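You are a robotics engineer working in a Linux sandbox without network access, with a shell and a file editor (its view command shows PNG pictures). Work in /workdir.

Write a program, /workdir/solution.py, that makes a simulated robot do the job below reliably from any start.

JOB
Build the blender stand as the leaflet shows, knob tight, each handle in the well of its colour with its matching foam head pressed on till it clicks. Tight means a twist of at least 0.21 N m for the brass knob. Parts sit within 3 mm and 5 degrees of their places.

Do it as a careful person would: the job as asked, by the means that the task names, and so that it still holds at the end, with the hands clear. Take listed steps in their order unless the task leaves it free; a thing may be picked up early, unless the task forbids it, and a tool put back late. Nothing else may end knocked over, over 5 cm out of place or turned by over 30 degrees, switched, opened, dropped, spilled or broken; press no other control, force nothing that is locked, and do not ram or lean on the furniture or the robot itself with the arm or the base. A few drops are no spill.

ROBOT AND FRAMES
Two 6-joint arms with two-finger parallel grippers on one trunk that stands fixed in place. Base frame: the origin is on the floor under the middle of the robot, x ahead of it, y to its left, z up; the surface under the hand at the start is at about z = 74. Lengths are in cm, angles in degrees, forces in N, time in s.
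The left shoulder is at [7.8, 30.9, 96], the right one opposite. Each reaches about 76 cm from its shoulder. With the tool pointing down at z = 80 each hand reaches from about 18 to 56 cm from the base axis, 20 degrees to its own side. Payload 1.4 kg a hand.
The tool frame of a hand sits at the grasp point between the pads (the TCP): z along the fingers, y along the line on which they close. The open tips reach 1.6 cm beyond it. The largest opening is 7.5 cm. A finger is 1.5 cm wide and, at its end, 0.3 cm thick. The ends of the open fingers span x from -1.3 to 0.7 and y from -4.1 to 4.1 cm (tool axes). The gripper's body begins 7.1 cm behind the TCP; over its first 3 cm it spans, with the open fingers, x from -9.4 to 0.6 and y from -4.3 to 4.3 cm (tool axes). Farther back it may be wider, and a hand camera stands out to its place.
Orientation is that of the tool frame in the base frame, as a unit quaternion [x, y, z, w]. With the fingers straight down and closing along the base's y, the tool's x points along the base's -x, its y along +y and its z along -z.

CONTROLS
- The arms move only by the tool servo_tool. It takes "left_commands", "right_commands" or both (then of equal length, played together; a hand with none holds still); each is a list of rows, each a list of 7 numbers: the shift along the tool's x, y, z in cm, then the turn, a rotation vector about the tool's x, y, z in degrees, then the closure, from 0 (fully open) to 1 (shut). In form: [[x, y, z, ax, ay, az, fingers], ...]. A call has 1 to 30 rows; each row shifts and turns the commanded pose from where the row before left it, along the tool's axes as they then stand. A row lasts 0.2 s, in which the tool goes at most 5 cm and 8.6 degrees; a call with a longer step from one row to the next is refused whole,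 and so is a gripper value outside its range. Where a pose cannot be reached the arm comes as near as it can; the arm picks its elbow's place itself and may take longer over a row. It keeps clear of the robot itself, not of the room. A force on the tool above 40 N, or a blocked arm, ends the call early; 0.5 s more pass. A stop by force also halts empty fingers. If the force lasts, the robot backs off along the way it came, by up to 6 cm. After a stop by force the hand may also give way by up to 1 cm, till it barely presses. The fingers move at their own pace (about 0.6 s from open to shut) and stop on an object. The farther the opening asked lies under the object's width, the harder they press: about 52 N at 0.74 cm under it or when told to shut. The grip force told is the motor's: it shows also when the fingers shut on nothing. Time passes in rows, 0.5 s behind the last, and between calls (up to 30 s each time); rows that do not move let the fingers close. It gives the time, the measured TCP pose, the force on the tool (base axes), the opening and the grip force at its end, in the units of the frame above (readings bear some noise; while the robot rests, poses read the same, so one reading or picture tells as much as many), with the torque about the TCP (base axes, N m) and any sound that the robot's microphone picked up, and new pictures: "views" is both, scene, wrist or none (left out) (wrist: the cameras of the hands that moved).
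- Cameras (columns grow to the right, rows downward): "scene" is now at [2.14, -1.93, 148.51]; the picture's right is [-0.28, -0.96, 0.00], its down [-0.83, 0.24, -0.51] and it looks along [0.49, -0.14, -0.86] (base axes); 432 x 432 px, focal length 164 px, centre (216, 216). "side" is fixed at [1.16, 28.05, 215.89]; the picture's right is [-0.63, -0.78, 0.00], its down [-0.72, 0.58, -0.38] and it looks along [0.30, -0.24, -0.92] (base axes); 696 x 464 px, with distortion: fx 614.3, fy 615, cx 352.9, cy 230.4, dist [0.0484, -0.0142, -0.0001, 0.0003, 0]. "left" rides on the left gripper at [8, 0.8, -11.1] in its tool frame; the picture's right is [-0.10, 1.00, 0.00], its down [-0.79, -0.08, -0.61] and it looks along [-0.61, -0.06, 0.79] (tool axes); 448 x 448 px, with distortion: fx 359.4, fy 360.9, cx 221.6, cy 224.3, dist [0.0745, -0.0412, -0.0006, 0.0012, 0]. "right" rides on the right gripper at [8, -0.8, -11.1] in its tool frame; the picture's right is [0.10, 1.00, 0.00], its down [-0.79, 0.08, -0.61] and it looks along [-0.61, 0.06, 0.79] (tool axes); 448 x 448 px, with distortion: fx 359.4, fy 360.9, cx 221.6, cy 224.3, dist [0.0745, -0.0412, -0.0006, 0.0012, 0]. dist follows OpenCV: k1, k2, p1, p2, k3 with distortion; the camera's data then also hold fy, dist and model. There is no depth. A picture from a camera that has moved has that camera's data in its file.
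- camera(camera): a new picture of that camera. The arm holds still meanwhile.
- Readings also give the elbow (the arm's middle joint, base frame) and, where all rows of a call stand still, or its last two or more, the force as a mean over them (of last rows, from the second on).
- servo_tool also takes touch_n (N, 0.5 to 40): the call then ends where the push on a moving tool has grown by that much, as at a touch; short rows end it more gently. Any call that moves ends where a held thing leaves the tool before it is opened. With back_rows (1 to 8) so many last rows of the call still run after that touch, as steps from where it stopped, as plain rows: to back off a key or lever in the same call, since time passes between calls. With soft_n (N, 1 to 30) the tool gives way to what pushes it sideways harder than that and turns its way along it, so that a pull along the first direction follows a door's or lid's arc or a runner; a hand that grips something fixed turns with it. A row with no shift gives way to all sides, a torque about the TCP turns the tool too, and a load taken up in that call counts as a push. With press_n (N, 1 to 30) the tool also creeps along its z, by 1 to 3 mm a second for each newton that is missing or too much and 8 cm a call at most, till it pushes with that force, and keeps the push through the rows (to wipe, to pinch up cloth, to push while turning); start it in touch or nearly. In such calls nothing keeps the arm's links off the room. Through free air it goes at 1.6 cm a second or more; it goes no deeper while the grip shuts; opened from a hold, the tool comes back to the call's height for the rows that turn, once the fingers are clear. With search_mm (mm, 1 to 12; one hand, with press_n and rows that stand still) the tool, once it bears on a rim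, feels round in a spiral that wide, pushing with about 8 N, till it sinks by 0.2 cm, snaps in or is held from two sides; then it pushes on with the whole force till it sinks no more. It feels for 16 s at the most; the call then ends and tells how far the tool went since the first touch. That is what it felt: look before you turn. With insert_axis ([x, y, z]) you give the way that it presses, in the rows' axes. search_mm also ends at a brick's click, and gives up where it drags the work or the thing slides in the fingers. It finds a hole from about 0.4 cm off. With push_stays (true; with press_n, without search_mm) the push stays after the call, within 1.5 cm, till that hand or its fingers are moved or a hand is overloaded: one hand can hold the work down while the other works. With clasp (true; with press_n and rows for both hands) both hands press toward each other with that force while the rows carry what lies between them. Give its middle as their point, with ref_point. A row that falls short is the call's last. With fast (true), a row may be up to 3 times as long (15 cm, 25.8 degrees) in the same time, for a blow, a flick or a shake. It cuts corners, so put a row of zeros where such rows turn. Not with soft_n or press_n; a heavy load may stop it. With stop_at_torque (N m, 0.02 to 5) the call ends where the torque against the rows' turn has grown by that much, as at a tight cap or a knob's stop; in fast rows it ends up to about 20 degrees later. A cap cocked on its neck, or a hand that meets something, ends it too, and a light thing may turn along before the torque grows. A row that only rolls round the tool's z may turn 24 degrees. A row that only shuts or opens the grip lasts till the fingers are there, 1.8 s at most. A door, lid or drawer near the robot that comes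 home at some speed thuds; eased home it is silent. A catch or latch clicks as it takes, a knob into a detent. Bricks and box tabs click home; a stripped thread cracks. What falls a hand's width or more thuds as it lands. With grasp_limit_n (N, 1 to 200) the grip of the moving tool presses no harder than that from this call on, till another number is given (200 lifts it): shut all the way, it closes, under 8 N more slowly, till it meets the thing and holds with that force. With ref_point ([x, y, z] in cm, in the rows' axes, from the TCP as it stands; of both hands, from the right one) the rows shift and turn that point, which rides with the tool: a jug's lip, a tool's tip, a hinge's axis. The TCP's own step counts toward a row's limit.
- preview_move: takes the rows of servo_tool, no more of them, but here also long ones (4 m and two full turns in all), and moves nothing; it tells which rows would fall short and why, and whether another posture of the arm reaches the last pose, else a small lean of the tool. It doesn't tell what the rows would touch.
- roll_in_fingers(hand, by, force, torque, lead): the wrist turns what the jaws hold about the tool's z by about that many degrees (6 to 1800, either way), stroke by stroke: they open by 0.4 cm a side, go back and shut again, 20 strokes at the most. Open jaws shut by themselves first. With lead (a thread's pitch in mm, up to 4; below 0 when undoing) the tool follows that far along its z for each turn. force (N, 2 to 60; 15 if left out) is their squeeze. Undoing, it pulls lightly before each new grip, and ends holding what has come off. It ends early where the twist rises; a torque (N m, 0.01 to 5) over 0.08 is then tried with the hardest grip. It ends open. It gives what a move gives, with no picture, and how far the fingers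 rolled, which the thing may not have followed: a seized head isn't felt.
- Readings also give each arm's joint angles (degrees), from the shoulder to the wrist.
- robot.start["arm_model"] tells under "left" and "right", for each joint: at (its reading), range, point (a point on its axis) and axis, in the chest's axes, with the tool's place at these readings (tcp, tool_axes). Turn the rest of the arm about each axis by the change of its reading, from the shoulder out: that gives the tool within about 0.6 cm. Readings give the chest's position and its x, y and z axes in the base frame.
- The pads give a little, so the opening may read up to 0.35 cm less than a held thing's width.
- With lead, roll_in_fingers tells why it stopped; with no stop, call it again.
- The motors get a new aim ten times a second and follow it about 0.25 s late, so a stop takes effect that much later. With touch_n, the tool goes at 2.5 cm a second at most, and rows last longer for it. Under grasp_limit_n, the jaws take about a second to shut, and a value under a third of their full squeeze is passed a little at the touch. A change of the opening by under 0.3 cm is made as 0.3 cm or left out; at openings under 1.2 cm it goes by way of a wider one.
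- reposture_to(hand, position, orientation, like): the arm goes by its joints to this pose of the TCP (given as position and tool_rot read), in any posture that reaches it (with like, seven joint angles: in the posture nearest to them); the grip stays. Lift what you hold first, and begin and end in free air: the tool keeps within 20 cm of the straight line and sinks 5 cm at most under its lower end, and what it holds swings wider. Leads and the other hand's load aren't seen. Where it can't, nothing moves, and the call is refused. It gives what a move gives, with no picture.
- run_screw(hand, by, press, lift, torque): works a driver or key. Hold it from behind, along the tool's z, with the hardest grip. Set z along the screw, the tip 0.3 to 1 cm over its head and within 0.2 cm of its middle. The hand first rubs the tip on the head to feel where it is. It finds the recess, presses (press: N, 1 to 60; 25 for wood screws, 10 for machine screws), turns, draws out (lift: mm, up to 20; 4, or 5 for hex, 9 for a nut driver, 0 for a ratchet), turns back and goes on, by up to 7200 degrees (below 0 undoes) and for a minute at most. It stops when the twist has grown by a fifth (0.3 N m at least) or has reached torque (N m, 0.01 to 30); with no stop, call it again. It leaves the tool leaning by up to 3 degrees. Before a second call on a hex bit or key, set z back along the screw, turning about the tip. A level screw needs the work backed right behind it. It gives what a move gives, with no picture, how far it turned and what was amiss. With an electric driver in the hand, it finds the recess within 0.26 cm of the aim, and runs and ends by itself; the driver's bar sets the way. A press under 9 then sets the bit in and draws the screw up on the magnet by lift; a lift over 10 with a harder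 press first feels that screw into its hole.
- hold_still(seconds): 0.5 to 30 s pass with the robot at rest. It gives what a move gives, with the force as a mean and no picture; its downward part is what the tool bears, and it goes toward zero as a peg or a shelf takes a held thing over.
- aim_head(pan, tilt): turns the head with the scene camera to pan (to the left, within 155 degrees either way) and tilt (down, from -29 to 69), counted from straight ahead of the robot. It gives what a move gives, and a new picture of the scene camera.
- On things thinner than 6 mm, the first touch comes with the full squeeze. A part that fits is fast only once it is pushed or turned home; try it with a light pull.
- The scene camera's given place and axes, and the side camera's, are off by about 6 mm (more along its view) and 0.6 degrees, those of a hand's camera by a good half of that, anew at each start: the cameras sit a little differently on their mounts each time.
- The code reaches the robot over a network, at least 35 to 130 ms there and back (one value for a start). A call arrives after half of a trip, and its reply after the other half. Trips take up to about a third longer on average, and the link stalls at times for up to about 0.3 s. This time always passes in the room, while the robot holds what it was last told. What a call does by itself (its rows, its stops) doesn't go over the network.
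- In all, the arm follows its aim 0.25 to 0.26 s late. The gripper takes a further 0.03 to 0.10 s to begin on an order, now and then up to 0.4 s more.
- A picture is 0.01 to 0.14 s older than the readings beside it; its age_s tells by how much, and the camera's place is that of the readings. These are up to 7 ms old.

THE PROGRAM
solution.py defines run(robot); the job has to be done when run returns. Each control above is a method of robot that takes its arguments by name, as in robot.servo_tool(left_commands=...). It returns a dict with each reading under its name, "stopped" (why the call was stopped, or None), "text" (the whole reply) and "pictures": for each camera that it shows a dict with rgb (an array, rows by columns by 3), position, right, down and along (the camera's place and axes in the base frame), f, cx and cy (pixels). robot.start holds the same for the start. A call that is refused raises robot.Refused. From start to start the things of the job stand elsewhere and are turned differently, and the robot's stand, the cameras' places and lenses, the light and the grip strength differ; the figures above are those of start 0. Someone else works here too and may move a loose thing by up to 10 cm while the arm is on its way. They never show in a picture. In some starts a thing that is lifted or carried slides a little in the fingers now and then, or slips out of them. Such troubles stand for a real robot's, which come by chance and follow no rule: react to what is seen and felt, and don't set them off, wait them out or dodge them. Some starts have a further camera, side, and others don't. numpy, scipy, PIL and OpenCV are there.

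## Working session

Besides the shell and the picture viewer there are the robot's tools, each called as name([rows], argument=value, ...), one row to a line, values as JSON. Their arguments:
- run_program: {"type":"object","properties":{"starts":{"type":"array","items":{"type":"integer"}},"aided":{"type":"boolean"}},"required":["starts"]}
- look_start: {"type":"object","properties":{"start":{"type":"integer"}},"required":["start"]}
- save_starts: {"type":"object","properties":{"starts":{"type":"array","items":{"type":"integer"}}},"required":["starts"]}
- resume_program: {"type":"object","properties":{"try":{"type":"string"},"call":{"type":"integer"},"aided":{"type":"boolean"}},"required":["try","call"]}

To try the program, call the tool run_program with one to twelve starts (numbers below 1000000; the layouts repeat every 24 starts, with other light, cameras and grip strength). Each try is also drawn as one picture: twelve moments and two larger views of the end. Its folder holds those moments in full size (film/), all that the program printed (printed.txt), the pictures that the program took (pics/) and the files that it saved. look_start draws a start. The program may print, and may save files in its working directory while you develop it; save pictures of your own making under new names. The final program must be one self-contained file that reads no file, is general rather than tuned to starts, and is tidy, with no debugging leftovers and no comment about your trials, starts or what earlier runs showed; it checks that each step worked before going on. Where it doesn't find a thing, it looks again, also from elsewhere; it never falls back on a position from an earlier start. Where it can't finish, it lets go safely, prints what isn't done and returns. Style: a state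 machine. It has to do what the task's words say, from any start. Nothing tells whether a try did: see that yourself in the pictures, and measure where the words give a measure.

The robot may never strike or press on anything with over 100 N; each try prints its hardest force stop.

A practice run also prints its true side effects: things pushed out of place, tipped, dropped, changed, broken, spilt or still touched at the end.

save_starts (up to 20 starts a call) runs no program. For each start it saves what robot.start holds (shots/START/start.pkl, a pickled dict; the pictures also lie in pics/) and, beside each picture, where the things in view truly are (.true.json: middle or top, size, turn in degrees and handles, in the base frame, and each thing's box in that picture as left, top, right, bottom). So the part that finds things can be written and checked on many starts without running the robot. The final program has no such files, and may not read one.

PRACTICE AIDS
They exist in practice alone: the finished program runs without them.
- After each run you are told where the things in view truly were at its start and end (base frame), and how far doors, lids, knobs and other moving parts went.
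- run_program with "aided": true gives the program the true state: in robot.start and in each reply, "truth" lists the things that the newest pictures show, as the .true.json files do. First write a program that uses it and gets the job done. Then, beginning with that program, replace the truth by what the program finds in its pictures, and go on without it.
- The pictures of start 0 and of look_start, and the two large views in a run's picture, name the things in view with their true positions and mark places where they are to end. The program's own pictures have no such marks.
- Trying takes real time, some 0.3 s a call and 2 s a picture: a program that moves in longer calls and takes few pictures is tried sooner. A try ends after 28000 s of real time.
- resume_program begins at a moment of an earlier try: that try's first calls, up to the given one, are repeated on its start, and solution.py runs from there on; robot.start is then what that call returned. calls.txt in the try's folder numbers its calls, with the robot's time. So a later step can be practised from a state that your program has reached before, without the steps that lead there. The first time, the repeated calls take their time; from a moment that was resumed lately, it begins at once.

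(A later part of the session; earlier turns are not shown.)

```bash
cd /workdir && sed -n 1,520p src/k_job.py
```

```text
# ---------------------------------------------------------------------------------------------- the job

PATIENCE = 8  # troubles and detours with one part before it is given up


class Job:
    """The state machine. Each state is a method that returns the next one."""

    def __init__(self, robot):
        self.robot, self.rig = robot, Rig(robot)
        self.bench = self.planner = self.scout = None
        self.part = self.choice = self.arm = self.fitter = None
        self.aside, self.shut_in = False, []  # whether the part is only to be set down elsewhere; others that are
        self.troubles, self.reviews = Counter(), 0

    def run(self):
        state = self.survey
        while state:
            log("--", state.__name__, self.part.name if self.part else "")  # dev
            try:
                state = state()
            except (Trouble, ArithmeticError, ValueError, LookupError, cv2.error) as trouble:
                print(f"Trouble: {trouble}.")
                if not isinstance(trouble, Trouble): log("CRASH", traceback.format_exc())  # dev
                self.troubles[self.part] += 1
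                state = self.recover if self.troubles[self.part] < PATIENCE + 3 else self.finish

    # ------------------------------------------------------------------ finding things

    def survey(self):
        """Finds the plate, calibrates the arms on it and maps the table."""
        for arm in self.rig.arms:
            self.rig.follow(arm, [arm.kinematics.solve(parking(arm))[0]], rest=0)
        for pan, tilt in ((0, 55), (-20, 45), (20, 45), (0, 65)):
            rough, score = spot_plate(View(self.robot.aim_head(pan=pan, tilt=tilt)["pictures"]["scene"]), (25, -35), (75, 35))
            if score > 3:
                break
        else:
            raise Trouble("the base plate is nowhere to be seen")
        bench = self.bench = Bench(rough)
        self.planner = Planner(self.rig, bench)
        self.scout = Scout(self.rig, bench, self.planner)
        shots = self.scout.sweep(SURVEY + ROUND_THE_PLATE)
        sightings = [(shot, *seen) for shot in shots for seen in [sight_plate(shot, rough)] if seen]
        bench.frame = bench.plate = calibrate(self.rig.arms, sightings, rough)
        log("plate", self.bench.plate[:3, 3], heading(self.bench.plate[:3, 0]), len(sightings), [a.offsets for a in self.rig.arms])  # dev
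        take_stock(bench, [view_of(shot) for shot in shots])
        self.shut_in = [part for part in bench.parts.values() if self.planner.shut_in(part)]
        log("shut in", [part.name for part in self.shut_in])  # dev
        return self.choose

    def choose(self):
        """The next part of the leaflet's first open step: far seats first, and what gave trouble last."""
        todo = [part for part in self.bench.parts.values() if not part.seated]
        if not todo:
            return self.review
        self.shut_in = [part for part in self.shut_in if self.troubles[part] < 5]
        part = min(self.shut_in or todo, key=lambda p: (p.step, self.troubles[p] // 3, -self.bench.seat(p)[0, 3]))
        self.part, self.aside, self.fitter = part, bool(self.shut_in), None
        if self.part.name in SKIP: self.part.seated = True; return self.choose  # dev
        if self.part.kind == STOP: return None  # dev
        return self.locate if self.troubles[part] < PATIENCE else self.finish

    def locate(self):
        """Takes a close look at the part. After trouble with a head, its bare handle is looked at too."""
        part, bench = self.part, self.bench
        self.rig.head = part if part.kind == "head" else None
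        found = None if part.pose is None else self.scout.inspect(part, part.pose)
        if found is None:
            part.lose()
            found = self.scout.hunt(part, part.last_seen)
        if found is None:
            self.troubles[part] += 1
            raise Trouble(f"the {part.name} is nowhere to be seen")
        part.pose, part.keyed = found, not part.square or slope_of(found) < 25
        bench.allow_for(part)
        if part.kind == "head" and self.troubles[part] and not bench.over_seat(part, found):
            handle = bench.parts[part.mates[0]]
            if handle.seated and not self.scout.witness(handle):
                handle.seated = False
                return self.choose
        return self.plan

    def plan(self):
        """Chooses the arm and the grip. With none, what is in the way is moved first, or the part is drawn nearer."""
        self.choice = self.planner.pick(self.part, self.aside)
        blocker = None if self.choice else self.planner.blocker(self.part)
        if blocker:
            self.troubles[self.part] += 1
            self.part, self.aside = blocker, True
            return self.locate
        self.choice = self.choice or self.planner.rake(self.part)
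        if self.choice is None:
            raise Trouble(f"no way to take the {self.part.name}")
        return self.approach

    # ------------------------------------------------------------------ taking a part

    def approach(self):
        part, choice = self.part, self.choice
        arm, part.pose = choice.arm, choice.pose
        self.arm = arm
        log("pick", arm.hand, "cost", choice.cost, "angles", arm.kinematics.solve(choice.pose @ choice.grip)[0], "tilt", angle_between((choice.pose @ choice.grip)[:3, 2], -Z))  # dev
        self.scout.park(self.rig.other(arm))
        self.rig.grip(arm, choice.opening, rows=0)
        self.scout.go(arm, shifted(part.pose @ choice.grip, PICK_RISE * Z))
        views = self.rig.look(arm)
        found = refit(sights_of(self.bench, views, part), part.known_shape, part.pose, pose(part.middle),
                      [0.4, 0.4, 0.3, 1.5, 1.5, 1.5])
        log("hover", found.pose[:3, 3] - part.pose[:3, 3], "share", found.share, found.count)  # dev
        show("hover", views, part.shape, found.pose)  # dev
        if found.share > 0.45 and found.count >= 15:
            part.pose = found.pose
        elif not hidden(self.bench.hiders((part.name, "post")), apply(part.pose, part.grip * Z), views[0].eye[None], 0.5)[0]:
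            raise Trouble(f"the {part.name} isn't where it was")
        return self.descend

    def descend(self):
        part, arm, rig, tool = self.part, self.arm, self.rig, self.part.pose @ self.choice.grip
        rig.straight(arm, shifted(tool, 2.8 * Z))
        rig.settle(arm, shifted(tool, 2.8 * Z))
        for rise in (2, 1.2, 0.6):
            rig.steer(arm, shifted(tool, rise * Z))
            if arm.force[2] > 9:
                rig.straight(arm, shifted(arm.tool, 3 * Z))
                raise Trouble(f"the hand met something on its way to the {part.name}")
        return self.grasp if self.choice.opening else self.draw_nearer

    def draw_nearer(self):
        """Presses lightly on the part with the shut fingertips and pulls it toward the shoulder."""
        part, arm, rig = self.part, self.arm, self.rig
        pull, unloaded = -RAKE * arm.outward(part.middle), arm.force[2]
        for depth in (-0.3, 0, 0.2, 0.4, 0.6):
            tool = shifted(part.pose @ self.choice.grip, -depth * Z)
            rig.steer(arm, tool, learn=0.3 * (depth < 0))
            log("  rake", depth, "miss", arm.tool[:3, 3] - tool[:3, 3], "F", arm.force)  # dev
            if arm.force[2] > unloaded + 4.5:
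                break
        part.pose = shifted(part.pose, pull)
        self.troubles[part] += 1
        rig.follow(arm, arm.line(tool, shifted(tool, pull))[0], 0.4, rest=1)
        log("  raked", arm.tool[:3, 3] - tool[:3, 3], "F", arm.force)  # dev
        rig.straight(arm, shifted(tool, pull + PICK_RISE * Z))
        rig.grip(arm, part.width + PICK_ROOM)
        return self.choose

    def grasp(self):
        part, arm, rig = self.part, self.arm, self.rig
        place, tool = part.pose, part.pose @ self.choice.grip
        rig.steer(arm, tool)
        before = arm.tool  # dev
        rig.grip(arm, 0)
        log("grasp: miss", step_to(before, tool), "gap", arm.gap, "of", part.width, "force", arm.force, "moved", step_to(before, arm.tool), "sag", arm.sag)  # dev
        if not part.fills(arm.gap):
            raise Trouble(f"the fingers missed the {part.name}")
        arm.load = Load(part, inverse(arm.tool) @ place @ self.choice.aligned)
        part.lose()
        if self.bench.over_seat(part, place):
            seat = self.bench.seat(part)
            spin = heading(place[:3, 0]) - heading(seat[:3, 0])
            self.fitter = Fitter(self.scout, arm, seat @ pose(rotation=about(Z, spin - wrap(spin, 90) * part.square)))
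            return self.align
        rig.straight(arm, shifted(arm.tool, PICK_RISE * Z))
        return self.heft

    def heft(self):
        """Sees how the part lies in the fingers."""
        views = self.rig.look(self.arm)
        was = self.arm.tool @ self.arm.load.pose  # dev
        found = measure_held(self.bench, self.arm, views, [0.15, 0.15, 0.15, 2, 3, 2])
        log("held", step_to(was, found.pose), "share", found.share, found.count, "gap", self.arm.gap)  # dev
        show("held", views, self.part.shape, found.pose)  # dev
        return self.carry

    def carry(self):
        part, arm = self.part, self.arm
        place, to_seat = self.planner.put(arm, self.aside)
        fitter = Fitter(self.scout, arm, place)
        log("put", to_seat, place[:3, 3], "slope", slope_of(place), "angles", arm.kinematics.solve(fitter.tool_for(0))[0], "tilt", angle_between(fitter.tool_for(0)[:3, 2], -Z))  # dev
        self.scout.park(self.rig.other(arm))
        self.scout.go(arm, fitter.tool_for(part.entry + 2 if to_seat else 4), pace=2.0)
        self.fitter = fitter
        return self.align if to_seat else self.set_down

    def set_down(self):
        """Puts the part on the mat, to take it anew."""
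        self.fitter.touch_down()
        self.part.pose = self.arm.tool @ self.arm.load.pose
        self.let_go(PICK_RISE)
        self.troubles[self.part] += 1
        self.shut_in = [part for part in self.shut_in if part is not self.part]
        return self.choose

    # ------------------------------------------------------------------ putting it in

    def align(self):
        part, fitter = self.part, self.fitter
        fitter.call_observer()
        for rise in (1.4, 0.5):
            if fitter.rise() > part.entry + rise:
                fitter.lower(part.entry + rise, 0.3, 12)
            fitter.sight()
        return {"knob": self.screw_on, "head": self.press_on}.get(part.kind, self.insert)

    def insert(self):
        if self.part.square:
            self.fitter.slide_on()
        else:
            self.fitter.sink()
        return self.release

    def screw_on(self):
        fitter = self.fitter
        fitter.enter(self.part.entry, 0.35, 5)
        fitter.aside = pose()
        self.scout.park(self.rig.other(self.arm))
        Turner(self.rig, self.planner, self.arm, fitter.tool_for(fitter.rise() - 0.1)).tighten()
        return self.release

    def press_on(self):
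        self.fitter.press_on()
        return self.release

    def let_go(self, rise):
        self.open(self.arm)
        self.rig.straight(self.arm, shifted(self.arm.tool, rise * Z))

    def release(self):
        part = self.part
        top = STUD_TOP - part.seat[2] if part.square else part.height
        rise, part.pose = self.fitter.rise(), self.fitter.place
        self.let_go(max(top + 1.8 - part.grip - rise, 2))
        return self.check

    def check(self):
        part = self.part
        views, slack = self.scout.anchored(self.rig.look(*self.rig.arms), apply(part.pose, part.grip * Z))
        part.seated = confirm(self.bench, views, slack, part) or self.scout.witness(part)
        if not part.seated:
            raise Trouble(f"the {part.name} isn't in its place")
        return self.choose

    # ------------------------------------------------------------------ troubles and the end

    def recover(self):
        """Goes on with a part that is still in the hand, or sets it down for a new grip; else starts that part anew."""
        part, arm, fitter = self.part, self.arm, self.fitter
        if part is None:
            return self.survey
        if arm is None:
            return self.choose
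        self.fitter, low = None, arm.tool
        if arm.load is not None and part.fills(arm.gap) and not part.fast:
            self.rig.straight(arm, shifted(low, max(part.entry + 2 - fitter.rise() if fitter else 0, 1) * Z))
            if not part.fast:
                self.aside = self.aside or self.troubles[part] % 2 == 0 or self.troubles[part] >= PATIENCE
                return self.carry if self.aside else self.heft
            self.rig.straight(arm, low)
        if arm.load is not None and part.fast:
            part.pose = self.bench.seat(part) if part.kind == "head" else arm.tool @ arm.load.pose
            self.let_go(3)
            return self.check if part.kind == "head" else self.choose
        if arm.load is not None:
            part.last_seen = apply(arm.tool, PAD)
        self.open(arm)
        return self.choose

    def review(self):
        """Looks the finished stand over from both sides. The heads vouch for what lies under them."""
        self.reviews += 1
        views, middle = [], self.bench.plate[:3, 3] + 7 * Z
        for arm in self.rig.arms:
            self.scout.park(self.rig.other(arm))
            for aside in (-35, 35):
                views.append(self.scout.look_at(arm, middle, 34, 62, facing(heading(middle - arm.kinematics.root) + aside, 15)))
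        views, slack = self.scout.anchored(views, middle)
        for part in self.bench.parts.values():
            if part.kind == "head":
                part.seated = confirm(self.bench, views, slack, part) or self.scout.witness(part)
        done = all(part.seated for part in self.bench.parts.values())
        return self.finish if done or self.reviews > 2 else self.choose

    def finish(self):
        """Sets down what is still held, takes both hands clear and tells how things stand."""
        for arm, step in itertools.product(self.rig.arms, (self.unload, self.open, self.scout.park)) if self.scout else ():
            try:
                step(arm)
            except Trouble as trouble:
                print(f"Trouble: {trouble}.")
        undone = [part.name for part in (self.bench.parts if self.bench else all_parts()).values() if not part.seated]
        print(f"Not done: {', '.join(undone)}." if undone else "The stand is built.")

    def unload(self, arm):
        if arm.load is not None and not arm.load.part.fast:
            held = arm.tool @ arm.load.pose
            height = held[2, 3] - arm.load.part.depth(held[:3, 2]) - self.bench.floor(held[:3, 3])
            Fitter(self.scout, arm, shifted(held, -height * Z)).touch_down()

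    def open(self, arm):
        arm.load = None
        if arm.closure == 1:
            self.rig.grip(arm, max(arm.gap, self.part.width) + RELEASE_ROOM)


def run(robot):
    Job(robot).run()
```

```bash
cd /workdir && cat src/i_plan.py src/j_scout.py
```

```text
# ---------------------------------------------------------------------------------------------- planning

TRAVEL_HEIGHT = 85.5  # above everything that stands loose on the table
SIGHT_ANGLE = 19.0  # from the tool's axis to the middle of what its camera sees past the fingers
GRID_STEP = 5
GRID = np.arange(-180.0, 180.0, GRID_STEP)
GRIPS = pose(rotation=attitude(GRID[None], GRID[:, None])) @ pose(-PAD)  # by tilt and yaw, about the pads' point
PICK_ROOM, RELEASE_ROOM, PICK_RISE = 1.8, 0.9, 5.0
RAKE = 4.5  # how far a part that is out of reach is drawn nearer
DETOUR = 6.0  # the cost of setting a part down and taking it anew
# pose is the part's; grip and aligned lie in its frame: the tool's pose, and its own once the fingers have shut
Pick = namedtuple("Pick", "cost arm pose grip aligned opening")


def excess(value, scale):
    return (np.maximum(value, 0) / scale) ** 2


def hidden(hiders, point, eyes, grow=0.3):
    """From which of some places a point is hidden."""
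    return np.any([shape.hides(place, point, eyes, grow) for shape, place in hiders] + [np.zeros(len(eyes), bool)], 0)


class Planner:
    """Chooses grips, viewpoints and ways that keep clear of what is on the table."""

    def __init__(self, rig, bench):
        self.rig, self.bench = rig, bench

    def room(self, arm, angles, skip=()):
        """The room that an arm has at each of some joint angles, and the height of its lowest point."""
        other = self.rig.other(arm)
        centres, radii = arm.body(angles)
        room = np.minimum(self.bench.clearance(centres, radii, skip), arm.own_room(angles, arm.balls()))
        for theirs, sizes in map(other.body, [other.angles, *other.claims]):
            apart = cdist(centres.reshape(-1, 3), theirs).reshape(len(centres), len(radii), -1) - radii[:, None] - sizes
            apart -= np.where((radii[:, None] == LINK) & (sizes == LINK), 4, 1.5)
            room = np.minimum(room, apart.min((1, 2)))
        return room, (centres[..., 2] - radii).min(1)

    def exits(self, arm, tool):
        """Straight ways from a pose up into free air, each with its cost."""
        home, out = -arm.outward(tool[:3, 3]), []
        least = min(1.0, arm.kinematics.solve(tool)[1] - 0.3)
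        for rise, back in itertools.product((0, 3, 6, 9, 13, 17), (0, 4, 10)):
            angles, margin = arm.line(tool, shifted(tool, rise * Z + back * home))
            if margin > min(least, -0.6):
                room, lowest = self.room(arm, angles)
                if room.min() > min(room[0] - 0.2, 1.0) and room[-1] > 1.2:
                    cost = rise + 1.5 * back + 4 * max(TRAVEL_HEIGHT - lowest[-1], 0) + 15 * (margin < least)
                    out.append((cost, angles, lowest[-1]))
        return out

    def departures(self, arm):
        """The same from where an arm is. If it is hemmed in, it goes straight up as far as it can."""
        lines = [arm.line(arm.tool, shifted(arm.tool, rise * Z)) for rise in (12, 9, 6, 3, 1)]
        angles = max(lines, key=lambda line: min(line[1], -0.6))[0]
        return self.exits(arm, arm.tool) or [(0, angles, self.room(arm, angles)[1][-1])]

    def route(self, arm, goal):
        """Three stretches of joint angles to a pose: up, across and down."""
        pairs = sorted(itertools.product(self.departures(arm), self.exits(arm, goal)),
                       key=lambda pair: pair[0][0] + pair[1][0])
        high = arm.kinematics.solve(pose([34, 18 * SIDE[arm.hand], 102], attitude(-15 * SIDE[arm.hand], 25)))[0]
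        for via in ([], [high]):
            for (_, up, first), (_, down, last) in pairs[:10] + pairs[10::6]:
                across = arm.spread([up[-1], *via, down[-1]], 1.5, 4)
                room, lowest = self.room(arm, across)
                if room.min() > min(room[0] - 0.1, 1.2) and lowest.min() > min(first, last, TRAVEL_HEIGHT) - 0.7:
                    return up, across, down[::-1]
        raise Trouble(f"no free way for the {arm.hand} arm")

    def viewpoints(self, arm, point, distance, slope, yaw_cost=lambda yaws: 0, hiders=(), also=()):
        """Tool poses from which an arm's camera sees a point, the best first, each with its cost.

        The slope is that of the line of sight from straight down. Points named by also had better be unhidden too.
        """
        yaws, slopes, distances = (a.ravel() for a in np.meshgrid(
            np.arange(-150.0, 151, 7.5), np.arange(0.0, 81, 5), distance + np.array([-3, 0, 3, 6, 10, 15, 22])))
        rotations = attitude(yaws, slopes - SIGHT_ANGLE)
        reach = arm.mount[:3, 3] + distances[:, None] * (about(Y, -SIGHT_ANGLE) @ Z)
        tools = pose(point - (rotations @ reach[..., None])[..., 0], rotations)
        angles, margins = arm.kinematics.solve(tools)
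        costs = (((slopes - slope) / 12) ** 2 + ((distances - distance) / 5) ** 2 + yaw_cost(yaws)
                 + excess(12 - margins, 8) + (angles[:, 4] / 70) ** 2 + (angles[:, 5] / 90) ** 2)
        order = np.flatnonzero(margins > 3)
        order, out = order[np.argsort(costs[order])], []
        for first in range(0, len(order), 120):
            batch = order[first:first + 120]
            room, lowest = self.room(arm, angles[batch])
            eyes = (tools[batch] @ arm.mount)[:, :3, 3]
            extra = 10 * hidden(hiders, point, eyes) + sum(2 * hidden(hiders, spot, eyes) for spot in also)
            out += [(cost, tools[i]) for i, cost, ok in
                    zip(batch, costs[batch] + extra, (room > 2.2) & (lowest > TRAVEL_HEIGHT - 3)) if ok]
            if out and min(cost for cost, _ in out) < costs[batch[-1]]:
                break
        return sorted(out, key=lambda option: option[0])

    def hold_costs(self, arm, tools, opening, rise, skip):
        """What it costs to come down by rise into each of some tool poses; infinite where it can't be done."""
        angles, margins = arm.kinematics.solve(tools)
        margins = np.minimum(margins, arm.kinematics.solve(shifted(tools, rise * Z))[1])
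        costs, ok = np.full(margins.shape, np.inf), (margins > 1) & (tools[..., 2, 2] < 0.05)
        if ok.any():
            balls = hand_balls(opening)
            room = self.bench.clearance(apply(tools[ok], balls[:, :3]), balls[:, 3], skip)
            room = np.minimum(room, arm.own_room(angles[ok], balls) - 1)
            tilts = np.degrees(np.arccos(-tools[ok][:, 2, 2].clip(-1, 1)))
            costs[ok] = np.where(room > 0, excess(0.9 - room, 0.35) + excess(14 - margins[ok], 7)
                                 + excess(abs(tilts - 22) - 8, 25) + (angles[ok][:, 4] / 45) ** 2
                                 + (angles[ok][:, 5] / 75) ** 2, np.inf)
        return costs

    def pick_costs(self, arm, part, tools, opening):
        """The same for tool poses that take a part, which the hand's camera had better see before."""
        skip = (part.name, *part.mates) if self.bench.over_seat(part, part.pose) else (part.name,)
        costs = self.hold_costs(arm, tools, opening, PICK_RISE, skip)
        ok = costs < 4 * DETOUR
        if ok.any():
            eyes = (tools[ok] @ arm.mount)[:, :3, 3] + PICK_RISE * Z
            costs[ok] += 2.5 * hidden(self.bench.hiders((*skip, "post")), apply(part.pose, part.grip * Z), eyes, 0.5)
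        return costs

    def seat_costs(self, arm, part, tools):
        """The same for tool poses that hold a part in its seat, whose mouth the hand's camera had better see."""
        drops, skip = part.drop(tools[..., 2, 2]), (part.name, *part.mates)
        costs = excess(drops, 1.5) + self.hold_costs(arm, shifted(tools, drops[..., None] * Z), part.width + RELEASE_ROOM,
                                                     part.entry + 1, skip)
        ok = costs < 3 * DETOUR
        if part.kind in ("handle", "head") and ok.any():
            mouth, eyes = self.bench.seat(part)[:3, 3] + part.entry * Z, (tools[ok] @ arm.mount)[:, :3, 3] + part.entry * Z
            near = [(other.shape, other.pose) for other in self.bench.parts.values()
                    if other.seated and other.name not in (*skip, "disc", "spacer")]
            slopes, tilts = np.degrees(np.arccos([unit(eyes - mouth)[:, 2], -tools[ok][:, 2, 2].clip(-1, 1)]))
            costs[ok] += 1.5 * hidden(near, mouth, eyes, 0.6)
            costs[ok] += (excess(50 - slopes, 8) + excess(tilts - 42, 5)) * (part.kind == "head")
        return costs

    def seat_table(self, arm, part):
        """The cost of seating a part for each grip on it."""
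        table = self.seat_costs(arm, part, self.bench.seat(part) @ pose(part.grip * Z) @ GRIPS)
        if part.square:
            return np.tile(table.reshape(len(GRID), 4, -1).min(1), 4)
        return table.min(1, keepdims=True) + 0 * GRID

    def free_spots(self, part):
        """Some free places on the mat in easy reach."""
        points = self.bench.level(MAT_TOP + 0.5)[::3, ::3].reshape(-1, 3)
        points = points[self.bench.within_mat(points) > part.radius + 1.5]
        rooms = self.bench.clearance(points[:, None], np.zeros(1), (part.name,), False)
        spots = []
        for middle in ([33, 0], [33, 17], [33, -17]):
            costs = np.linalg.norm(points[:, :2] - middle, axis=1) + 3 * np.maximum(part.radius + 5 - rooms, 0)
            for _ in range(3):
                for spot in spots:
                    costs[np.linalg.norm(points - spot, axis=1) < 4.5] = np.inf
                costs[rooms < part.radius + 1] = np.inf
                if np.isfinite(costs.min()):
                    spots.append(points[costs.argmin()])
        return [np.r_[spot[:2], MAT_TOP] for spot in spots]

    def detours(self, part):
        """For each arm the ways to set a part down, as (spot, slope of its axis, costs by grip tilt and yaw)."""
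        arms, out = self.rig.arms, {arm: [] for arm in self.rig.arms}
        onward = {arm: self.seat_table(arm, part).min(1) for arm in arms}
        spots = self.free_spots(part)
        standing, lying = (DETOUR + 4, DETOUR + 1) if part.kind == "handle" else (DETOUR, 2 * DETOUR)

        def tables(spot, height):
            return {arm: self.hold_costs(arm, pose(spot + height * Z) @ GRIPS, part.width + PICK_ROOM, PICK_RISE,
                                         (part.name,)) for arm in arms}

        def sloped(table, slope):
            return np.roll(table, slope // GRID_STEP, 0)

        for spot in spots:
            table = tables(spot, part.grip)
            after = standing + min((table[arm].min(1) + onward[arm]).min() for arm in arms)
            for arm, lean in itertools.product(arms, range(-part.lean, part.lean + 1, GRID_STEP)):
                out[arm].append((spot, lean, sloped(table[arm], lean) + after + (lean / 10) ** 2))
        if part.name == "disc":
            return out
        onward = {arm: np.min([onward[arm]] + [costs.min(1) for _, _, costs in out[arm]], 0) for arm in arms}
        for spot in spots[::2]:
            table = tables(spot, part.radius)
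            after = lying + np.min([np.roll((sloped(table[arm], slope) + onward[arm][:, None]).min(0), half)
                                    for arm in arms for slope, half in ((90, 0), (-90, len(GRID) // 2))], 0)
            for arm, slope in itertools.product(arms, (80, 90, 100, -80, -90, -100)):
                out[arm].append((spot, slope, sloped(table[arm], slope) + np.roll(after, (slope < 0) * len(GRID) // 2)
                                 + (abs(slope) != 90)))
        return out

    def takes(self, part):
        """The ways to take a part, each with tables of grips and costs. Shutting fingers turn a lying tube their way."""
        skews = (0, -20, 20, -40, 40) if part.reversible and slope_of(part.pose) > 60 else (0,)
        for arm, stance, skew in itertools.product(self.rig.arms, part.stances(), skews):
            aligned = inverse(stance) @ pose(part.middle, about(Z, skew)) @ pose(-part.middle) @ stance
            grips = aligned @ pose(part.grip * Z) @ GRIPS
            opening = abs(about(Z, skew)[0, :2]) @ [part.width, part.height] + PICK_ROOM
            costs = self.pick_costs(arm, part, stance @ grips, opening) + abs(skew) / 5
            yield Pick(costs, arm, stance, grips, aligned, opening)

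    def pick(self, part, aside=False):
        """The best way to take a part, or None: so that it can be seated at once, or else set down for a better grip."""
        takes = list(self.takes(part))

        def best(onward):
            totals, take = min(((take.cost + onward[take.arm], take) for take in takes), key=lambda pair: pair[0].min())
            return take._replace(cost=totals.min(), grip=take.grip.reshape(-1, 4, 4)[totals.argmin()])

        choice = best({arm: self.seat_table(arm, part) if part.keyed and not aside else np.inf for arm in self.rig.arms})
        if choice.cost > DETOUR + 3:
            onward = {arm: np.min([np.full(len(GRID), np.inf)] + [table.min(1) for _, _, table in ways], 0)[:, None]
                      for arm, ways in self.detours(part).items()}
            choice = min(choice, best(onward), key=lambda option: option.cost)
        return choice if np.isfinite(choice.cost) else None

    def rake(self, part):
        """The best way to lay the side of a finger on a part, its tip well behind the top, and draw it nearer, or None."""
        options, top = [], np.r_[part.middle[:2], part.pose[2, 3] + part.depth(-part.pose[:3, 2])]
        for arm in self.rig.arms:
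            outward = arm.outward(top)
            yaws, tilts, rolls, beyond = (a.ravel() for a in np.meshgrid(
                heading(outward) + np.arange(-30, 31, 10), np.arange(30, 71, 2.5), (-90, 90), (1.0, 1.3, 1.6)))
            tips = top + beyond[:, None] * (about(Z, yaws) @ X)
            tools = pose(tips, attitude(yaws, tilts) @ about(Z, rolls)) @ pose(-FINGERTIP)
            costs = 10 * (1.6 - beyond) + sum(
                self.hold_costs(arm, shifted(tools, -back * outward - 0.5 * Z), 0, PICK_RISE, (part.name,))
                for back in (0, RAKE / 2, RAKE))
            options.append(Pick(costs.min(), arm, part.pose, inverse(part.pose) @ tools[costs.argmin()], pose(), 0))
        choice = min(options, key=lambda option: option.cost)
        return choice if np.isfinite(choice.cost) else None

    def pick_if(self, part, changes):
        """The best way to take a part if some others had other poses."""
        poses = {other: other.pose for other in changes}
        try:
            for other, place in changes.items():
                other.pose = place
            return self.pick(part)
        finally:
            for other, place in poses.items():
                other.pose = place

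    def blocker(self, part):
        """The loose part that has to be moved before another can be taken, or None."""
        options = []
        for other in self.bench.parts.values():
            if other is not part and other.pose is not None and not other.seated:
                freed = np.linalg.norm(other.middle - part.middle) < 16 and self.pick_if(part, {other: None})
                taken = freed and self.pick(other, True)
                if taken:
                    options.append((freed.cost + taken.cost, other))
        return min(options, key=lambda option: option[0])[1] if options else None

    def shut_in(self, part):
        """Whether the growing stand will be so much in the way of a part that it is better moved now."""
        if part.pose is None or self.bench.local(part.middle)[0] < 0:
            return False
        others = [other for other in self.bench.parts.values() if other is not part]
        stand = {other: self.bench.seat(other) for other in others if other.step <= part.step}
        later = self.pick_if(part, stand)
        if later and later.cost < DETOUR + 3:
            return False
        now = self.pick(part, True)
        if now is None:
            return later is None and self.pick_if(part, {**dict.fromkeys(others), **stand}) is None
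        return later is None or later.cost > now.cost + 3

    def put(self, arm, aside=False):
        """Where to take the part in a hand: its pose there, and whether that is its seat."""
        part, held = arm.load
        places = self.bench.seat(part) @ pose(rotation=about(Z, GRID[::90 // GRID_STEP] if part.square else GRID))
        costs = self.seat_costs(arm, part, places @ inverse(held))
        best = costs.min() if part.keyed and not aside else np.inf, places[costs.argmin()], True
        if best[0] > DETOUR + 2:
            tilt = math.degrees(math.atan2(-held[0, 2], -held[2, 2]))
            row = round((tilt + 180) / GRID_STEP) % len(GRID)
            spin = about(Z, -heading(held[1, :3]) + 90)
            for spot, slope, table in self.detours(part)[arm]:
                if table[row].min() < best[0]:
                    rotation = about(Z, GRID[table[row].argmin()]) @ about(Y, slope) @ spin
                    foot = spot - rotation[:, 2] * [1, 1, 0] * part.grip + part.depth(rotation[:, 2]) * Z
                    best = table[row].min(), pose(foot, rotation), False
        if not np.isfinite(best[0]):
            raise Trouble(f"no way to put the {part.name} down")
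        return best[1:]


# ---------------------------------------------------------------------------------------------- looking around

# places to look at, in the plate's frame on an arm's own side: x, y, distance, slope of the view, its turn outward
SURVEY = ((-17, 12, 38, 20, 0), (-17, 32, 38, 20, 0), (-4, 34, 36, 25, 20), (10, 34, 36, 35, 0), (10, 16, 34, 35, 0),
          (-6, 18, 36, 25, 30))
ROUND_THE_PLATE = ((0, 0, 30, 25, 0), (0, 0, 30, 35, 45), (0, 0, 32, 60, 35), (0, 0, 30, 55, 0), (0, 0, 32, 60, -35),
                   (0, 0, 30, 35, -50))


def parking(arm):
    return pose([26, 45 * SIDE[arm.hand], 103], attitude(30 * SIDE[arm.hand], 10))


def facing(yaw, scale):
    """A cost for the yaws of a camera that should face one way."""
    return lambda yaws: (wrap(yaws - yaw) / scale) ** 2


def across(yaw):
    """A cost for the yaws of a camera that should look across a direction, from either side."""
    return lambda yaws: excess(abs(abs(wrap(yaws - yaw)) - 90) - 15, 18)


class Scout:
    """Moves the arms through free air, and finds things with their cameras."""

    def __init__(self, rig, bench, planner):
        self.rig, self.bench, self.planner = rig, bench, planner

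    def go(self, arm, goal, pace=3.0, rest=2):
        up, across, down = self.planner.route(arm, goal)
        self.rig.follow(arm, [*up[1:], *across[1:], *down[1:]], pace, rest)

    def park(self, arm):
        if np.linalg.norm(step_to(arm.tool, parking(arm))) > 5:
            self.go(arm, parking(arm), rest=0)

    def viewpoint(self, arm, *wish):
        options = self.planner.viewpoints(arm, *wish)
        if not options:
            raise Trouble(f"no place for the {arm.hand} camera")
        return options[0][1]

    def look_at(self, arm, *wish):
        self.go(arm, self.viewpoint(arm, *wish), rest=1)
        return self.rig.look(arm)[0]

    def nearest_arm(self, point):
        return min(self.rig.arms, key=lambda arm: np.linalg.norm(arm.kinematics.root - point))

    def sweep(self, stops):
        """Pictures of places beside the plate, from one arm after the other."""
        shots = []
        for arm in self.rig.arms:
            self.park(self.rig.other(arm))
            for x, y, distance, slope, aside in stops:
                point = apply(self.bench.plate, [x, y * SIDE[arm.hand], 0])
                yaw = heading(point - arm.kinematics.root) + aside * SIDE[arm.hand]
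                self.go(arm, self.viewpoint(arm, point, distance, slope, facing(yaw, 20)), rest=1)
                picture = self.rig.pictures(arm)[0]
                shots.append(Shot(arm, arm.read, arm.gap, picture))
        return shots

    def inspect(self, part, rough):
        """Two close looks at where a part should be. Gives its fitted pose, or None if it isn't there."""
        bench, point = self.bench, apply(rough, part.height / 2 * Z)
        arm, hiders = self.nearest_arm(point), bench.hiders((part.name, "post"))
        self.park(self.rig.other(arm))
        distance = 20 + part.radius + 0.7 * part.height
        views = [self.look_at(arm, point, distance, 10, lambda yaws: 0, hiders)]
        first, along = heading(point - views[0].eye), heading(rough[:3, 2])

        def yaw_cost(yaws):
            if part.square and slope_of(rough) > 30:
                return (wrap(yaws - along, 180) / 20) ** 2
            return excess(45 - abs(wrap(yaws - first)), 20)

        views.append(self.look_at(arm, point, distance, 50, yaw_cost, hiders))
        clean = unexplained(bench, views, part)
        options = [(0, rough[:3, 3], rough[:3, 2]), polish(bench, clean, part, rough[:3, 3], rough[:3, 2], (0.3, 0.25, 0.15)),
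                   search_at(bench, clean, part, point, [0])]

        def weighed(option):
            found = measure(bench, views, part, pose(option[1], swing(Z, option[2])))
            return found, likeness(clean, part, found.pose[None, :3, 3], found.pose[None, :3, 2])[0]

        fits = [weighed(option) for option in options]
        if max(found.share + score for found, score in fits) < 1.75:
            fits += [weighed(search_at(bench, clean, part, point, [slope])) for slope in slopes_of(part)]
        found, score = max(fits, key=lambda pair: pair[0].share + pair[1])
        log("inspect", part.name, found.pose[:3, 3], "slope", slope_of(found.pose), "yaw", heading(found.pose[:3, 0]), "share", found.share, found.count, "like", score, [slope_of(f.pose) for f, s in fits], [f.share + s for f, s in fits])  # dev
        show("inspect", views, part.shape, found.pose)  # dev
        doubtful = part.reversible and found.share + score < 1.55 and not bore_seen(views, part, found.pose)
        sunk = found.pose[2, 3] - part.depth(found.pose[:3, 2]) < bench.floor(found.pose[:3, 3], -2) - 1
        if (doubtful or sunk) and not bench.over_seat(part, found.pose):
            return None
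        return found.pose if found.share > 0.5 and found.count >= 25 and score > max(0.4, 1.1 - found.share) else None

    def anchored(self, views, point, hiders=()):
        """Some pictures, set right by the stand near a point, and how many pixels each may still be off."""
        follow_stand(self.bench, views, hiders)
        sights, stand = stand_in(self.bench, views, hiders)
        return views, [anchor(sight, stand, self.bench.plate, point) for sight in sights]

    def witness(self, part):
        """Whether a part is seen in its seat from the side, by one hand's camera or else by the other's."""
        point = apply(self.bench.seat(part), part.grip * Z)
        hiders = self.bench.hiders((part.name, *part.mates))
        for arm in sorted(self.rig.arms, key=lambda arm: np.linalg.norm(arm.kinematics.root - point)):
            self.park(self.rig.other(arm))
            self.go(arm, self.viewpoint(arm, point, 28, 62, lambda yaws: 0, hiders))
            if confirm(self.bench, *self.anchored(self.rig.look(arm), point), part):
                return True
        return False

    def hunt(self, part, near):
        """Looks for a part round a place, then on the whole table. Gives its fitted pose, or None."""
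        seat = self.bench.seat(part)
        for rise in (0.3, part.entry) if near is not None and np.hypot(*(near - seat[:3, 3])[:2]) < 3 else ():
            found = self.inspect(part, shifted(seat, rise * Z))
            if found is not None:
                return found
        if near is not None:
            arm = self.nearest_arm(near)
            self.park(self.rig.other(arm))
            ahead = heading(near - arm.kinematics.root)
            views = [self.look_at(arm, np.r_[near[:2], MAT_TOP], 42, 25, facing(ahead + aside, 25)) for aside in (-45, 0, 45)]
            found = self.verify(part, views, near, 2)
            if found is not None:
                return found
        return self.verify(part, [view_of(shot) for shot in self.sweep(SURVEY + ROUND_THE_PLATE[:1])], None, 4)

    def verify(self, part, views, near, count):
        """Inspects the likeliest places of a part in some pictures."""
        tried = []
        for score, rough in search(self.bench, unexplained(self.bench, views, part), part, near):
            if score > 0.3 and len(tried) < count and all(np.linalg.norm(rough[:3, 3] - spot) > 2 for spot in tried):
                log("seek", score, rough[:3, 3], slope_of(rough))  # dev
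                tried.append(rough[:3, 3])
                found = self.inspect(part, rough)
                if found is not None:
                    return found
        return None
```

```bash
cd /workdir && cat src/h_arm.py
```

```text
# ---------------------------------------------------------------------------------------------- the arms

PLAY = np.array([0.04, 0.25, 0.1, 0.5, 0.42, 0.5])  # how far friction keeps each joint behind its aim
STIFFNESS = np.array([400, 400, 400, 20, 20, 20])  # N m per radian
LIGHT_GRIP, FULL_GRIP = 15, 200
LINK = 5.0  # the radius of the forearm and the wrist
Load = namedtuple("Load", "part pose")  # a part in a hand, with its pose in the tool's frame


class Trouble(Exception):
    """A step did not work."""


class Stopped(Trouble):
    """The robot ended a move early."""


class Arm:
    """One arm: what it is told, what it reads, and what the calibration adds to its readings."""

    def __init__(self, hand, start):
        self.hand, self.kinematics = hand, Kinematics(hand, start["arm_model"][hand])
        self.offsets, self.sag, self.gain = np.zeros(6), np.zeros(6), np.ones(3)
        self.closure, self.load = 0.0, None
        self.claims = []  # joint angles that it is about to take, and that the other arm has to keep clear of
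        self.note(start)
        self.forget_aim()
        self.told_mount = inverse(self.kinematics.forward(self.read)) @ View(start["pictures"][hand]).pose
        self.mount = self.told_mount

    def note(self, reply):
        def reading(name):
            return np.array(reply[f"{self.hand}_{name}"], float)

        self.read = self.kinematics.sharpened(self.kinematics.from_reading(reading("joint angles")), reading("position"),
                                              Rotation.from_quat(reading("tool_rot")).as_matrix())
        self.posture, self.gap = reading("joint angles"), float(reading("finger_gap"))
        self.force = reading("mean force" if f"{self.hand}_mean force" in reply else "wrist_force")
        self.torque = reading("ft_torque")

    def forget_aim(self):
        """At the start and after a stop the robot aims at about where it is."""
        self.aim, self.wanted, self.lead, self.adrift = self.read, self.read, np.zeros(6), True

    def aims_for(self, angles):
        """What to aim at for the joints to come to some angles, one set after the other."""
        aims = []
        for wanted in angles - self.offsets + self.sag:
            self.lead, self.wanted = np.clip(self.lead + 2 * (wanted - self.wanted), -PLAY, PLAY), wanted
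            aims.append(wanted + self.lead)
        return aims

    @property
    def angles(self):
        return self.read + self.offsets

    @property
    def tool(self):
        return self.kinematics.forward(self.angles)

    def outward(self, point):
        """The level direction from the shoulder to a point."""
        return unit((point - self.kinematics.root) * [1, 1, 0])

    def shapes(self, whole=True):
        return hand_shapes(self.tool, self.gap, whole)

    def body(self, angles):
        """The middles and radii of balls that cover the hand, its load, and the arm up to its elbow."""
        tools, joints, _ = self.kinematics.chain(angles)
        elbow, bend, wrist = np.moveaxis(joints[..., 2:5, :], -2, 0)
        links = np.stack([elbow + (bend - elbow) * share for share in np.linspace(0, 1, 6)] + [wrist], -2)
        balls = self.balls()
        return np.concatenate([apply(tools, balls[:, :3]), links], -2), np.r_[balls[:, 3], [LINK] * 7]

    def own_room(self, angles, balls):
        """The room that balls in the tool's frame and the wrist have from the robot's front bar and the shoulder."""
        tools, joints, _ = self.kinematics.chain(angles)
        x, y, z = np.moveaxis(np.concatenate([apply(tools, balls[:, :3]), joints[..., 3:5, :]], -2), -1, 0)
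        post = np.hypot(x - self.kinematics.root[0], y - self.kinematics.root[1])
        room = np.minimum(from_edge(x - BAR_FRONT, z - BAR_TOP), from_edge(post - 7, z - 100)) - np.r_[balls[:, 3], 2.2, 2.2]
        return np.minimum(room.min(-1), (angles[..., 1] + 45) / 3)

    def balls(self):
        """Balls that cover the hand and its load, in the tool's frame."""
        balls = hand_balls(self.gap)
        return balls if self.load is None else np.vstack([balls, self.load.part.balls(self.load.pose)])

    def angles_for(self, goal, tip=PAD):
        return self.kinematics.nearest(goal[None], tip)[0][0]

    def line(self, start, goal):
        """Joint angles along a straight line of the tool, and their least margin."""
        step = step_to(start, goal)
        count = math.ceil(max(np.linalg.norm(step[:3]) / 1.5, np.linalg.norm(step[3:]) / 4, 1))
        shares = np.arange(count + 1)[:, None] / count
        angles, margins = self.kinematics.nearest(start @ pose(shares * step[:3], turn(shares * step[3:])), PAD)
        return angles, margins.min()

    def spread(self, knots, shift, angle):
        """Joint angles along a way through knots, so that the tool goes in even steps of at most that size."""
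        shares = np.linspace(0, len(knots) - 1, 8 * len(knots) + 24)
        dense = np.transpose([np.interp(shares, np.arange(len(knots)), joint) for joint in np.transpose(knots)])
        tools = self.kinematics.forward(dense)
        steps = inverse(tools[:-1]) @ tools[1:]
        way = np.cumsum(np.r_[0, np.maximum(np.linalg.norm(steps[:, :3, 3], axis=1) / shift,
                                            np.linalg.norm(turn_of(steps[:, :3, :3]), axis=1) / angle) + 1e-9])
        stops = np.linspace(0, way[-1], math.ceil(way[-1]) + 1)
        return np.transpose([np.interp(stops, way, joint) for joint in dense.T])

    def push(self, force, angles):
        """How far the aim has to lie beyond some joint angles for the pads to push straight down with a force."""
        levers = np.degrees(self.kinematics.slopes(angles, PAD)[1][2]) / 100
        return np.degrees(-force * levers / STIFFNESS)

    def learn(self, goal, tip, share):
        """Allows for a share of what the tool misses of a pose. The big joints make up for a wrist that sticks."""
        change = self.angles_for(goal, tip) - self.angles
        change[3:] -= np.clip(change[3:], -0.15, 0.15)
        tool, slopes = self.kinematics.slopes(self.angles + change, tip)
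        change[:3] += np.linalg.solve(slopes[:3, :3], apply(goal, tip) - apply(tool, tip))
        self.sag = np.clip(self.sag + share * np.clip(change, -2, 2), -6, 6)


def rows_between(a, b):
    """Steps from one pose to another that are short enough for a row each."""
    step = step_to(a, b)
    count = math.ceil(max(np.linalg.norm(step[:3]) / 4.5, np.linalg.norm(step[3:]) / 8, 1))
    poses = [nudged(a, step * k / count) for k in range(count + 1)]
    return [step_to(start, end) for start, end in zip(poses, poses[1:])]


class Rig:
    """The robot's two arms and their cameras."""

    def __init__(self, robot):
        self.robot, self.arms = robot, [Arm(hand, robot.start) for hand in HANDS]
        self.head = None  # the foam head that is being worked on, to which a snap or a pop belongs

    def other(self, arm):
        return self.arms[1 - self.arms.index(arm)]

    def call(self, **arguments):
        try:
            reply = self.robot.servo_tool(**arguments)
        except self.robot.Refused as refusal:
            raise Trouble(f"a move was refused ({refusal})") from refusal
        for arm in self.arms:
            arm.note(reply)
        snap, pop = reply["text"].rfind("snap"), reply["text"].rfind("pop")
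        if self.head is not None and snap != pop:
            self.head.fast = snap > pop
        return reply

    def fix_aim(self, arm):
        """Rows are steps from the robot's aim, so it has to be known exactly: sets it to where the arm is."""
        tool = arm.kinematics.forward(arm.read)
        try:
            reply = self.robot.reposture_to(hand=arm.hand, position=tool[:3, 3].tolist(), like=arm.posture.tolist(),
                                            orientation=Rotation.from_matrix(tool[:3, :3]).as_quat().tolist())
        except self.robot.Refused:
            log("  aim not fixed")  # dev
            return
        arm.aim, arm.adrift = arm.read, bool(reply["stopped"])
        arm.note(reply)

    def play(self, arm, aims, rest=2, **options):
        """Takes an arm's aim through some joint angles, a row for each, and rests there for some rows."""
        if arm.adrift:
            self.fix_aim(arm)
        poses = arm.kinematics.forward([arm.aim, *aims] + [aims[-1]] * rest)
        rows = [[*map(float, step), arm.closure] for a, b in zip(poses, poses[1:]) for step in rows_between(a, b)]
        for first in range(0, len(rows), 30):
            reply = self.call(**{f"{arm.hand}_commands": rows[first:first + 30]}, **options)
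            if reply["stopped"]:
                arm.forget_aim()
                raise Stopped(f"the {arm.hand} arm was stopped ({reply['stopped']})")
            if "out of reach" in reply["text"]:
                arm.forget_aim()
                raise Trouble(f"the {arm.hand} arm fell short")
        arm.aim = aims[-1]

    def follow(self, arm, knots, pace=3.0, rest=2):
        """Moves through free air along knots of joint angles, at so many cm a row."""
        self.play(arm, arm.aims_for(arm.spread([arm.angles, *knots], pace, min(2.3 * pace, 6.5))[1:]), rest)
        if rest > 1:
            arm.learn(arm.kinematics.forward(knots[-1]), PAD, 0.6)

    def straight(self, arm, goal, pace=1.5, rest=2):
        angles, margin = arm.line(arm.tool, goal)
        if margin < -2:
            raise Trouble(f"the {arm.hand} arm can't follow a straight line")
        self.follow(arm, angles[1:], pace, rest)

    def steer(self, arm, goal, tip=PAD, learn=0.3):
        """One short step to a pose. A share of what the tip misses of it is allowed for in the next."""
        aim, = arm.aims_for(arm.angles_for(goal, tip)[None])
        self.play(arm, arm.spread([arm.aim, aim], 0.6, 3)[1:])
        arm.learn(goal, tip, learn)

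    def settle(self, arm, goal):
        """Steers in free air till the pads are at a pose."""
        for _ in range(5):
            if np.linalg.norm(apply(arm.tool, PAD) - apply(goal, PAD)) < 0.25:
                return
            self.steer(arm, goal, learn=0.5)
        raise Trouble(f"the {arm.hand} hand doesn't get where it should")

    def grip(self, arm, opening, force=FULL_GRIP, rows=3):
        arm.closure = float(np.clip(1 - opening / OPEN, 0, 1))
        self.play(arm, [arm.aim], rows, grasp_limit_n=force)

    def pictures(self, *arms):
        rows = {f"{arm.hand}_commands": [[0, 0, 0, 0, 0, 0, arm.closure]] for arm in arms}
        pictures = self.call(views="wrist", **rows)["pictures"]
        return [pictures[arm.hand] for arm in arms]

    def look(self, *arms):
        """What some hands' cameras see now, with what the hands themselves hide."""
        views = []
        for arm, picture in zip(arms, self.pictures(*arms)):
            views.append(View(picture, arm.gain))
            views[-1].pose = arm.tool @ arm.mount
        for arm, view in zip(arms, views):
            view.hands = arm.shapes(False) + self.other(arm).shapes()
            view.cover(view.hands)
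        return views


# ---------------------------------------------------------------------------------------------- calibration

Shot = namedtuple("Shot", "arm read gap picture")


def sight_plate(shot, rough):
    """The camera's pose as seen from the plate in one picture and the weights of its six errors, or None."""
    view = View(shot.picture)
    plate, score = spot_plate(view, rough[:2, 3] - 7, rough[:2, 3] + 7)
    if score < 3.5:
        return None
    plate = petals_seen(view, plate)
    hand = hand_shapes(shot.arm.kinematics.forward(shot.read), shot.gap, False)
    found = fit([(view, [(POST, plate)] + hand)], PLATE, plate, plate, [2, 2, 2, 5, 5, 5])
    if found.share < 0.6 or found.count < 120:
        return None
    seen, lever = inverse(found.pose) @ view.pose, np.eye(6)
    lever[:3, 3:] = np.radians(np.cross(np.eye(3), seen[:3, 3]))
    spread = found.spread + lever @ np.diag(np.repeat([0.05, 0.12], 3) ** 2) @ lever.T
    return seen, np.linalg.inv(np.linalg.cholesky(spread))


def calibrate(arms, sightings, rough):
    """Sets the joints' offsets and the cameras' mounts so that all sightings agree on the plate's pose; gives that."""
    start = np.r_[rough[:3, 3], heading(rough[:3, 0]), np.zeros(24)]
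    sigma = np.r_[5, 5, 0.05, 10, np.tile([2] * 6 + [0.25] * 3 + [0.3] * 3, 2)]

    def misses(x):
        back, errors, out = inverse(pose(x[:3], about(Z, x[3]))), x[4:].reshape(2, 2, 6), [(x - start) / sigma]
        for shot, seen, weights in sightings:
            offsets, slip = errors[arms.index(shot.arm)]
            camera = shot.arm.kinematics.forward(shot.read + offsets) @ nudged(shot.arm.told_mount, slip)
            out.append(weights @ step_to(pose(), back @ camera @ inverse(seen)))
        return np.concatenate(out)

    x = least_squares(misses, least_squares(misses, start).x, loss="soft_l1", f_scale=2.5).x
    plate = pose(x[:3], about(Z, x[3]))
    for arm, (offsets, slip) in zip(arms, x[4:].reshape(2, 2, 6)):
        arm.offsets, arm.mount = offsets, nudged(arm.told_mount, slip)
        views = [view_of(shot) for shot, _, _ in sightings if shot.arm is arm]
        whites = [view.colours(pixels)[sample(view.free, pixels) > 0.99]
                  for view in views for pixels in [view.project(apply(plate, ring(3.5, 0, 24)))]]
        arm.gain = arm.gain * 200 / np.median(np.vstack(whites), 0)
    return plate


def view_of(shot):
    view, tool = View(shot.picture, shot.arm.gain), shot.arm.kinematics.forward(shot.read + shot.arm.offsets)
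    view.pose, view.hands = tool @ shot.arm.mount, hand_shapes(tool, shot.gap, False)
    view.cover(view.hands)
    return view
```

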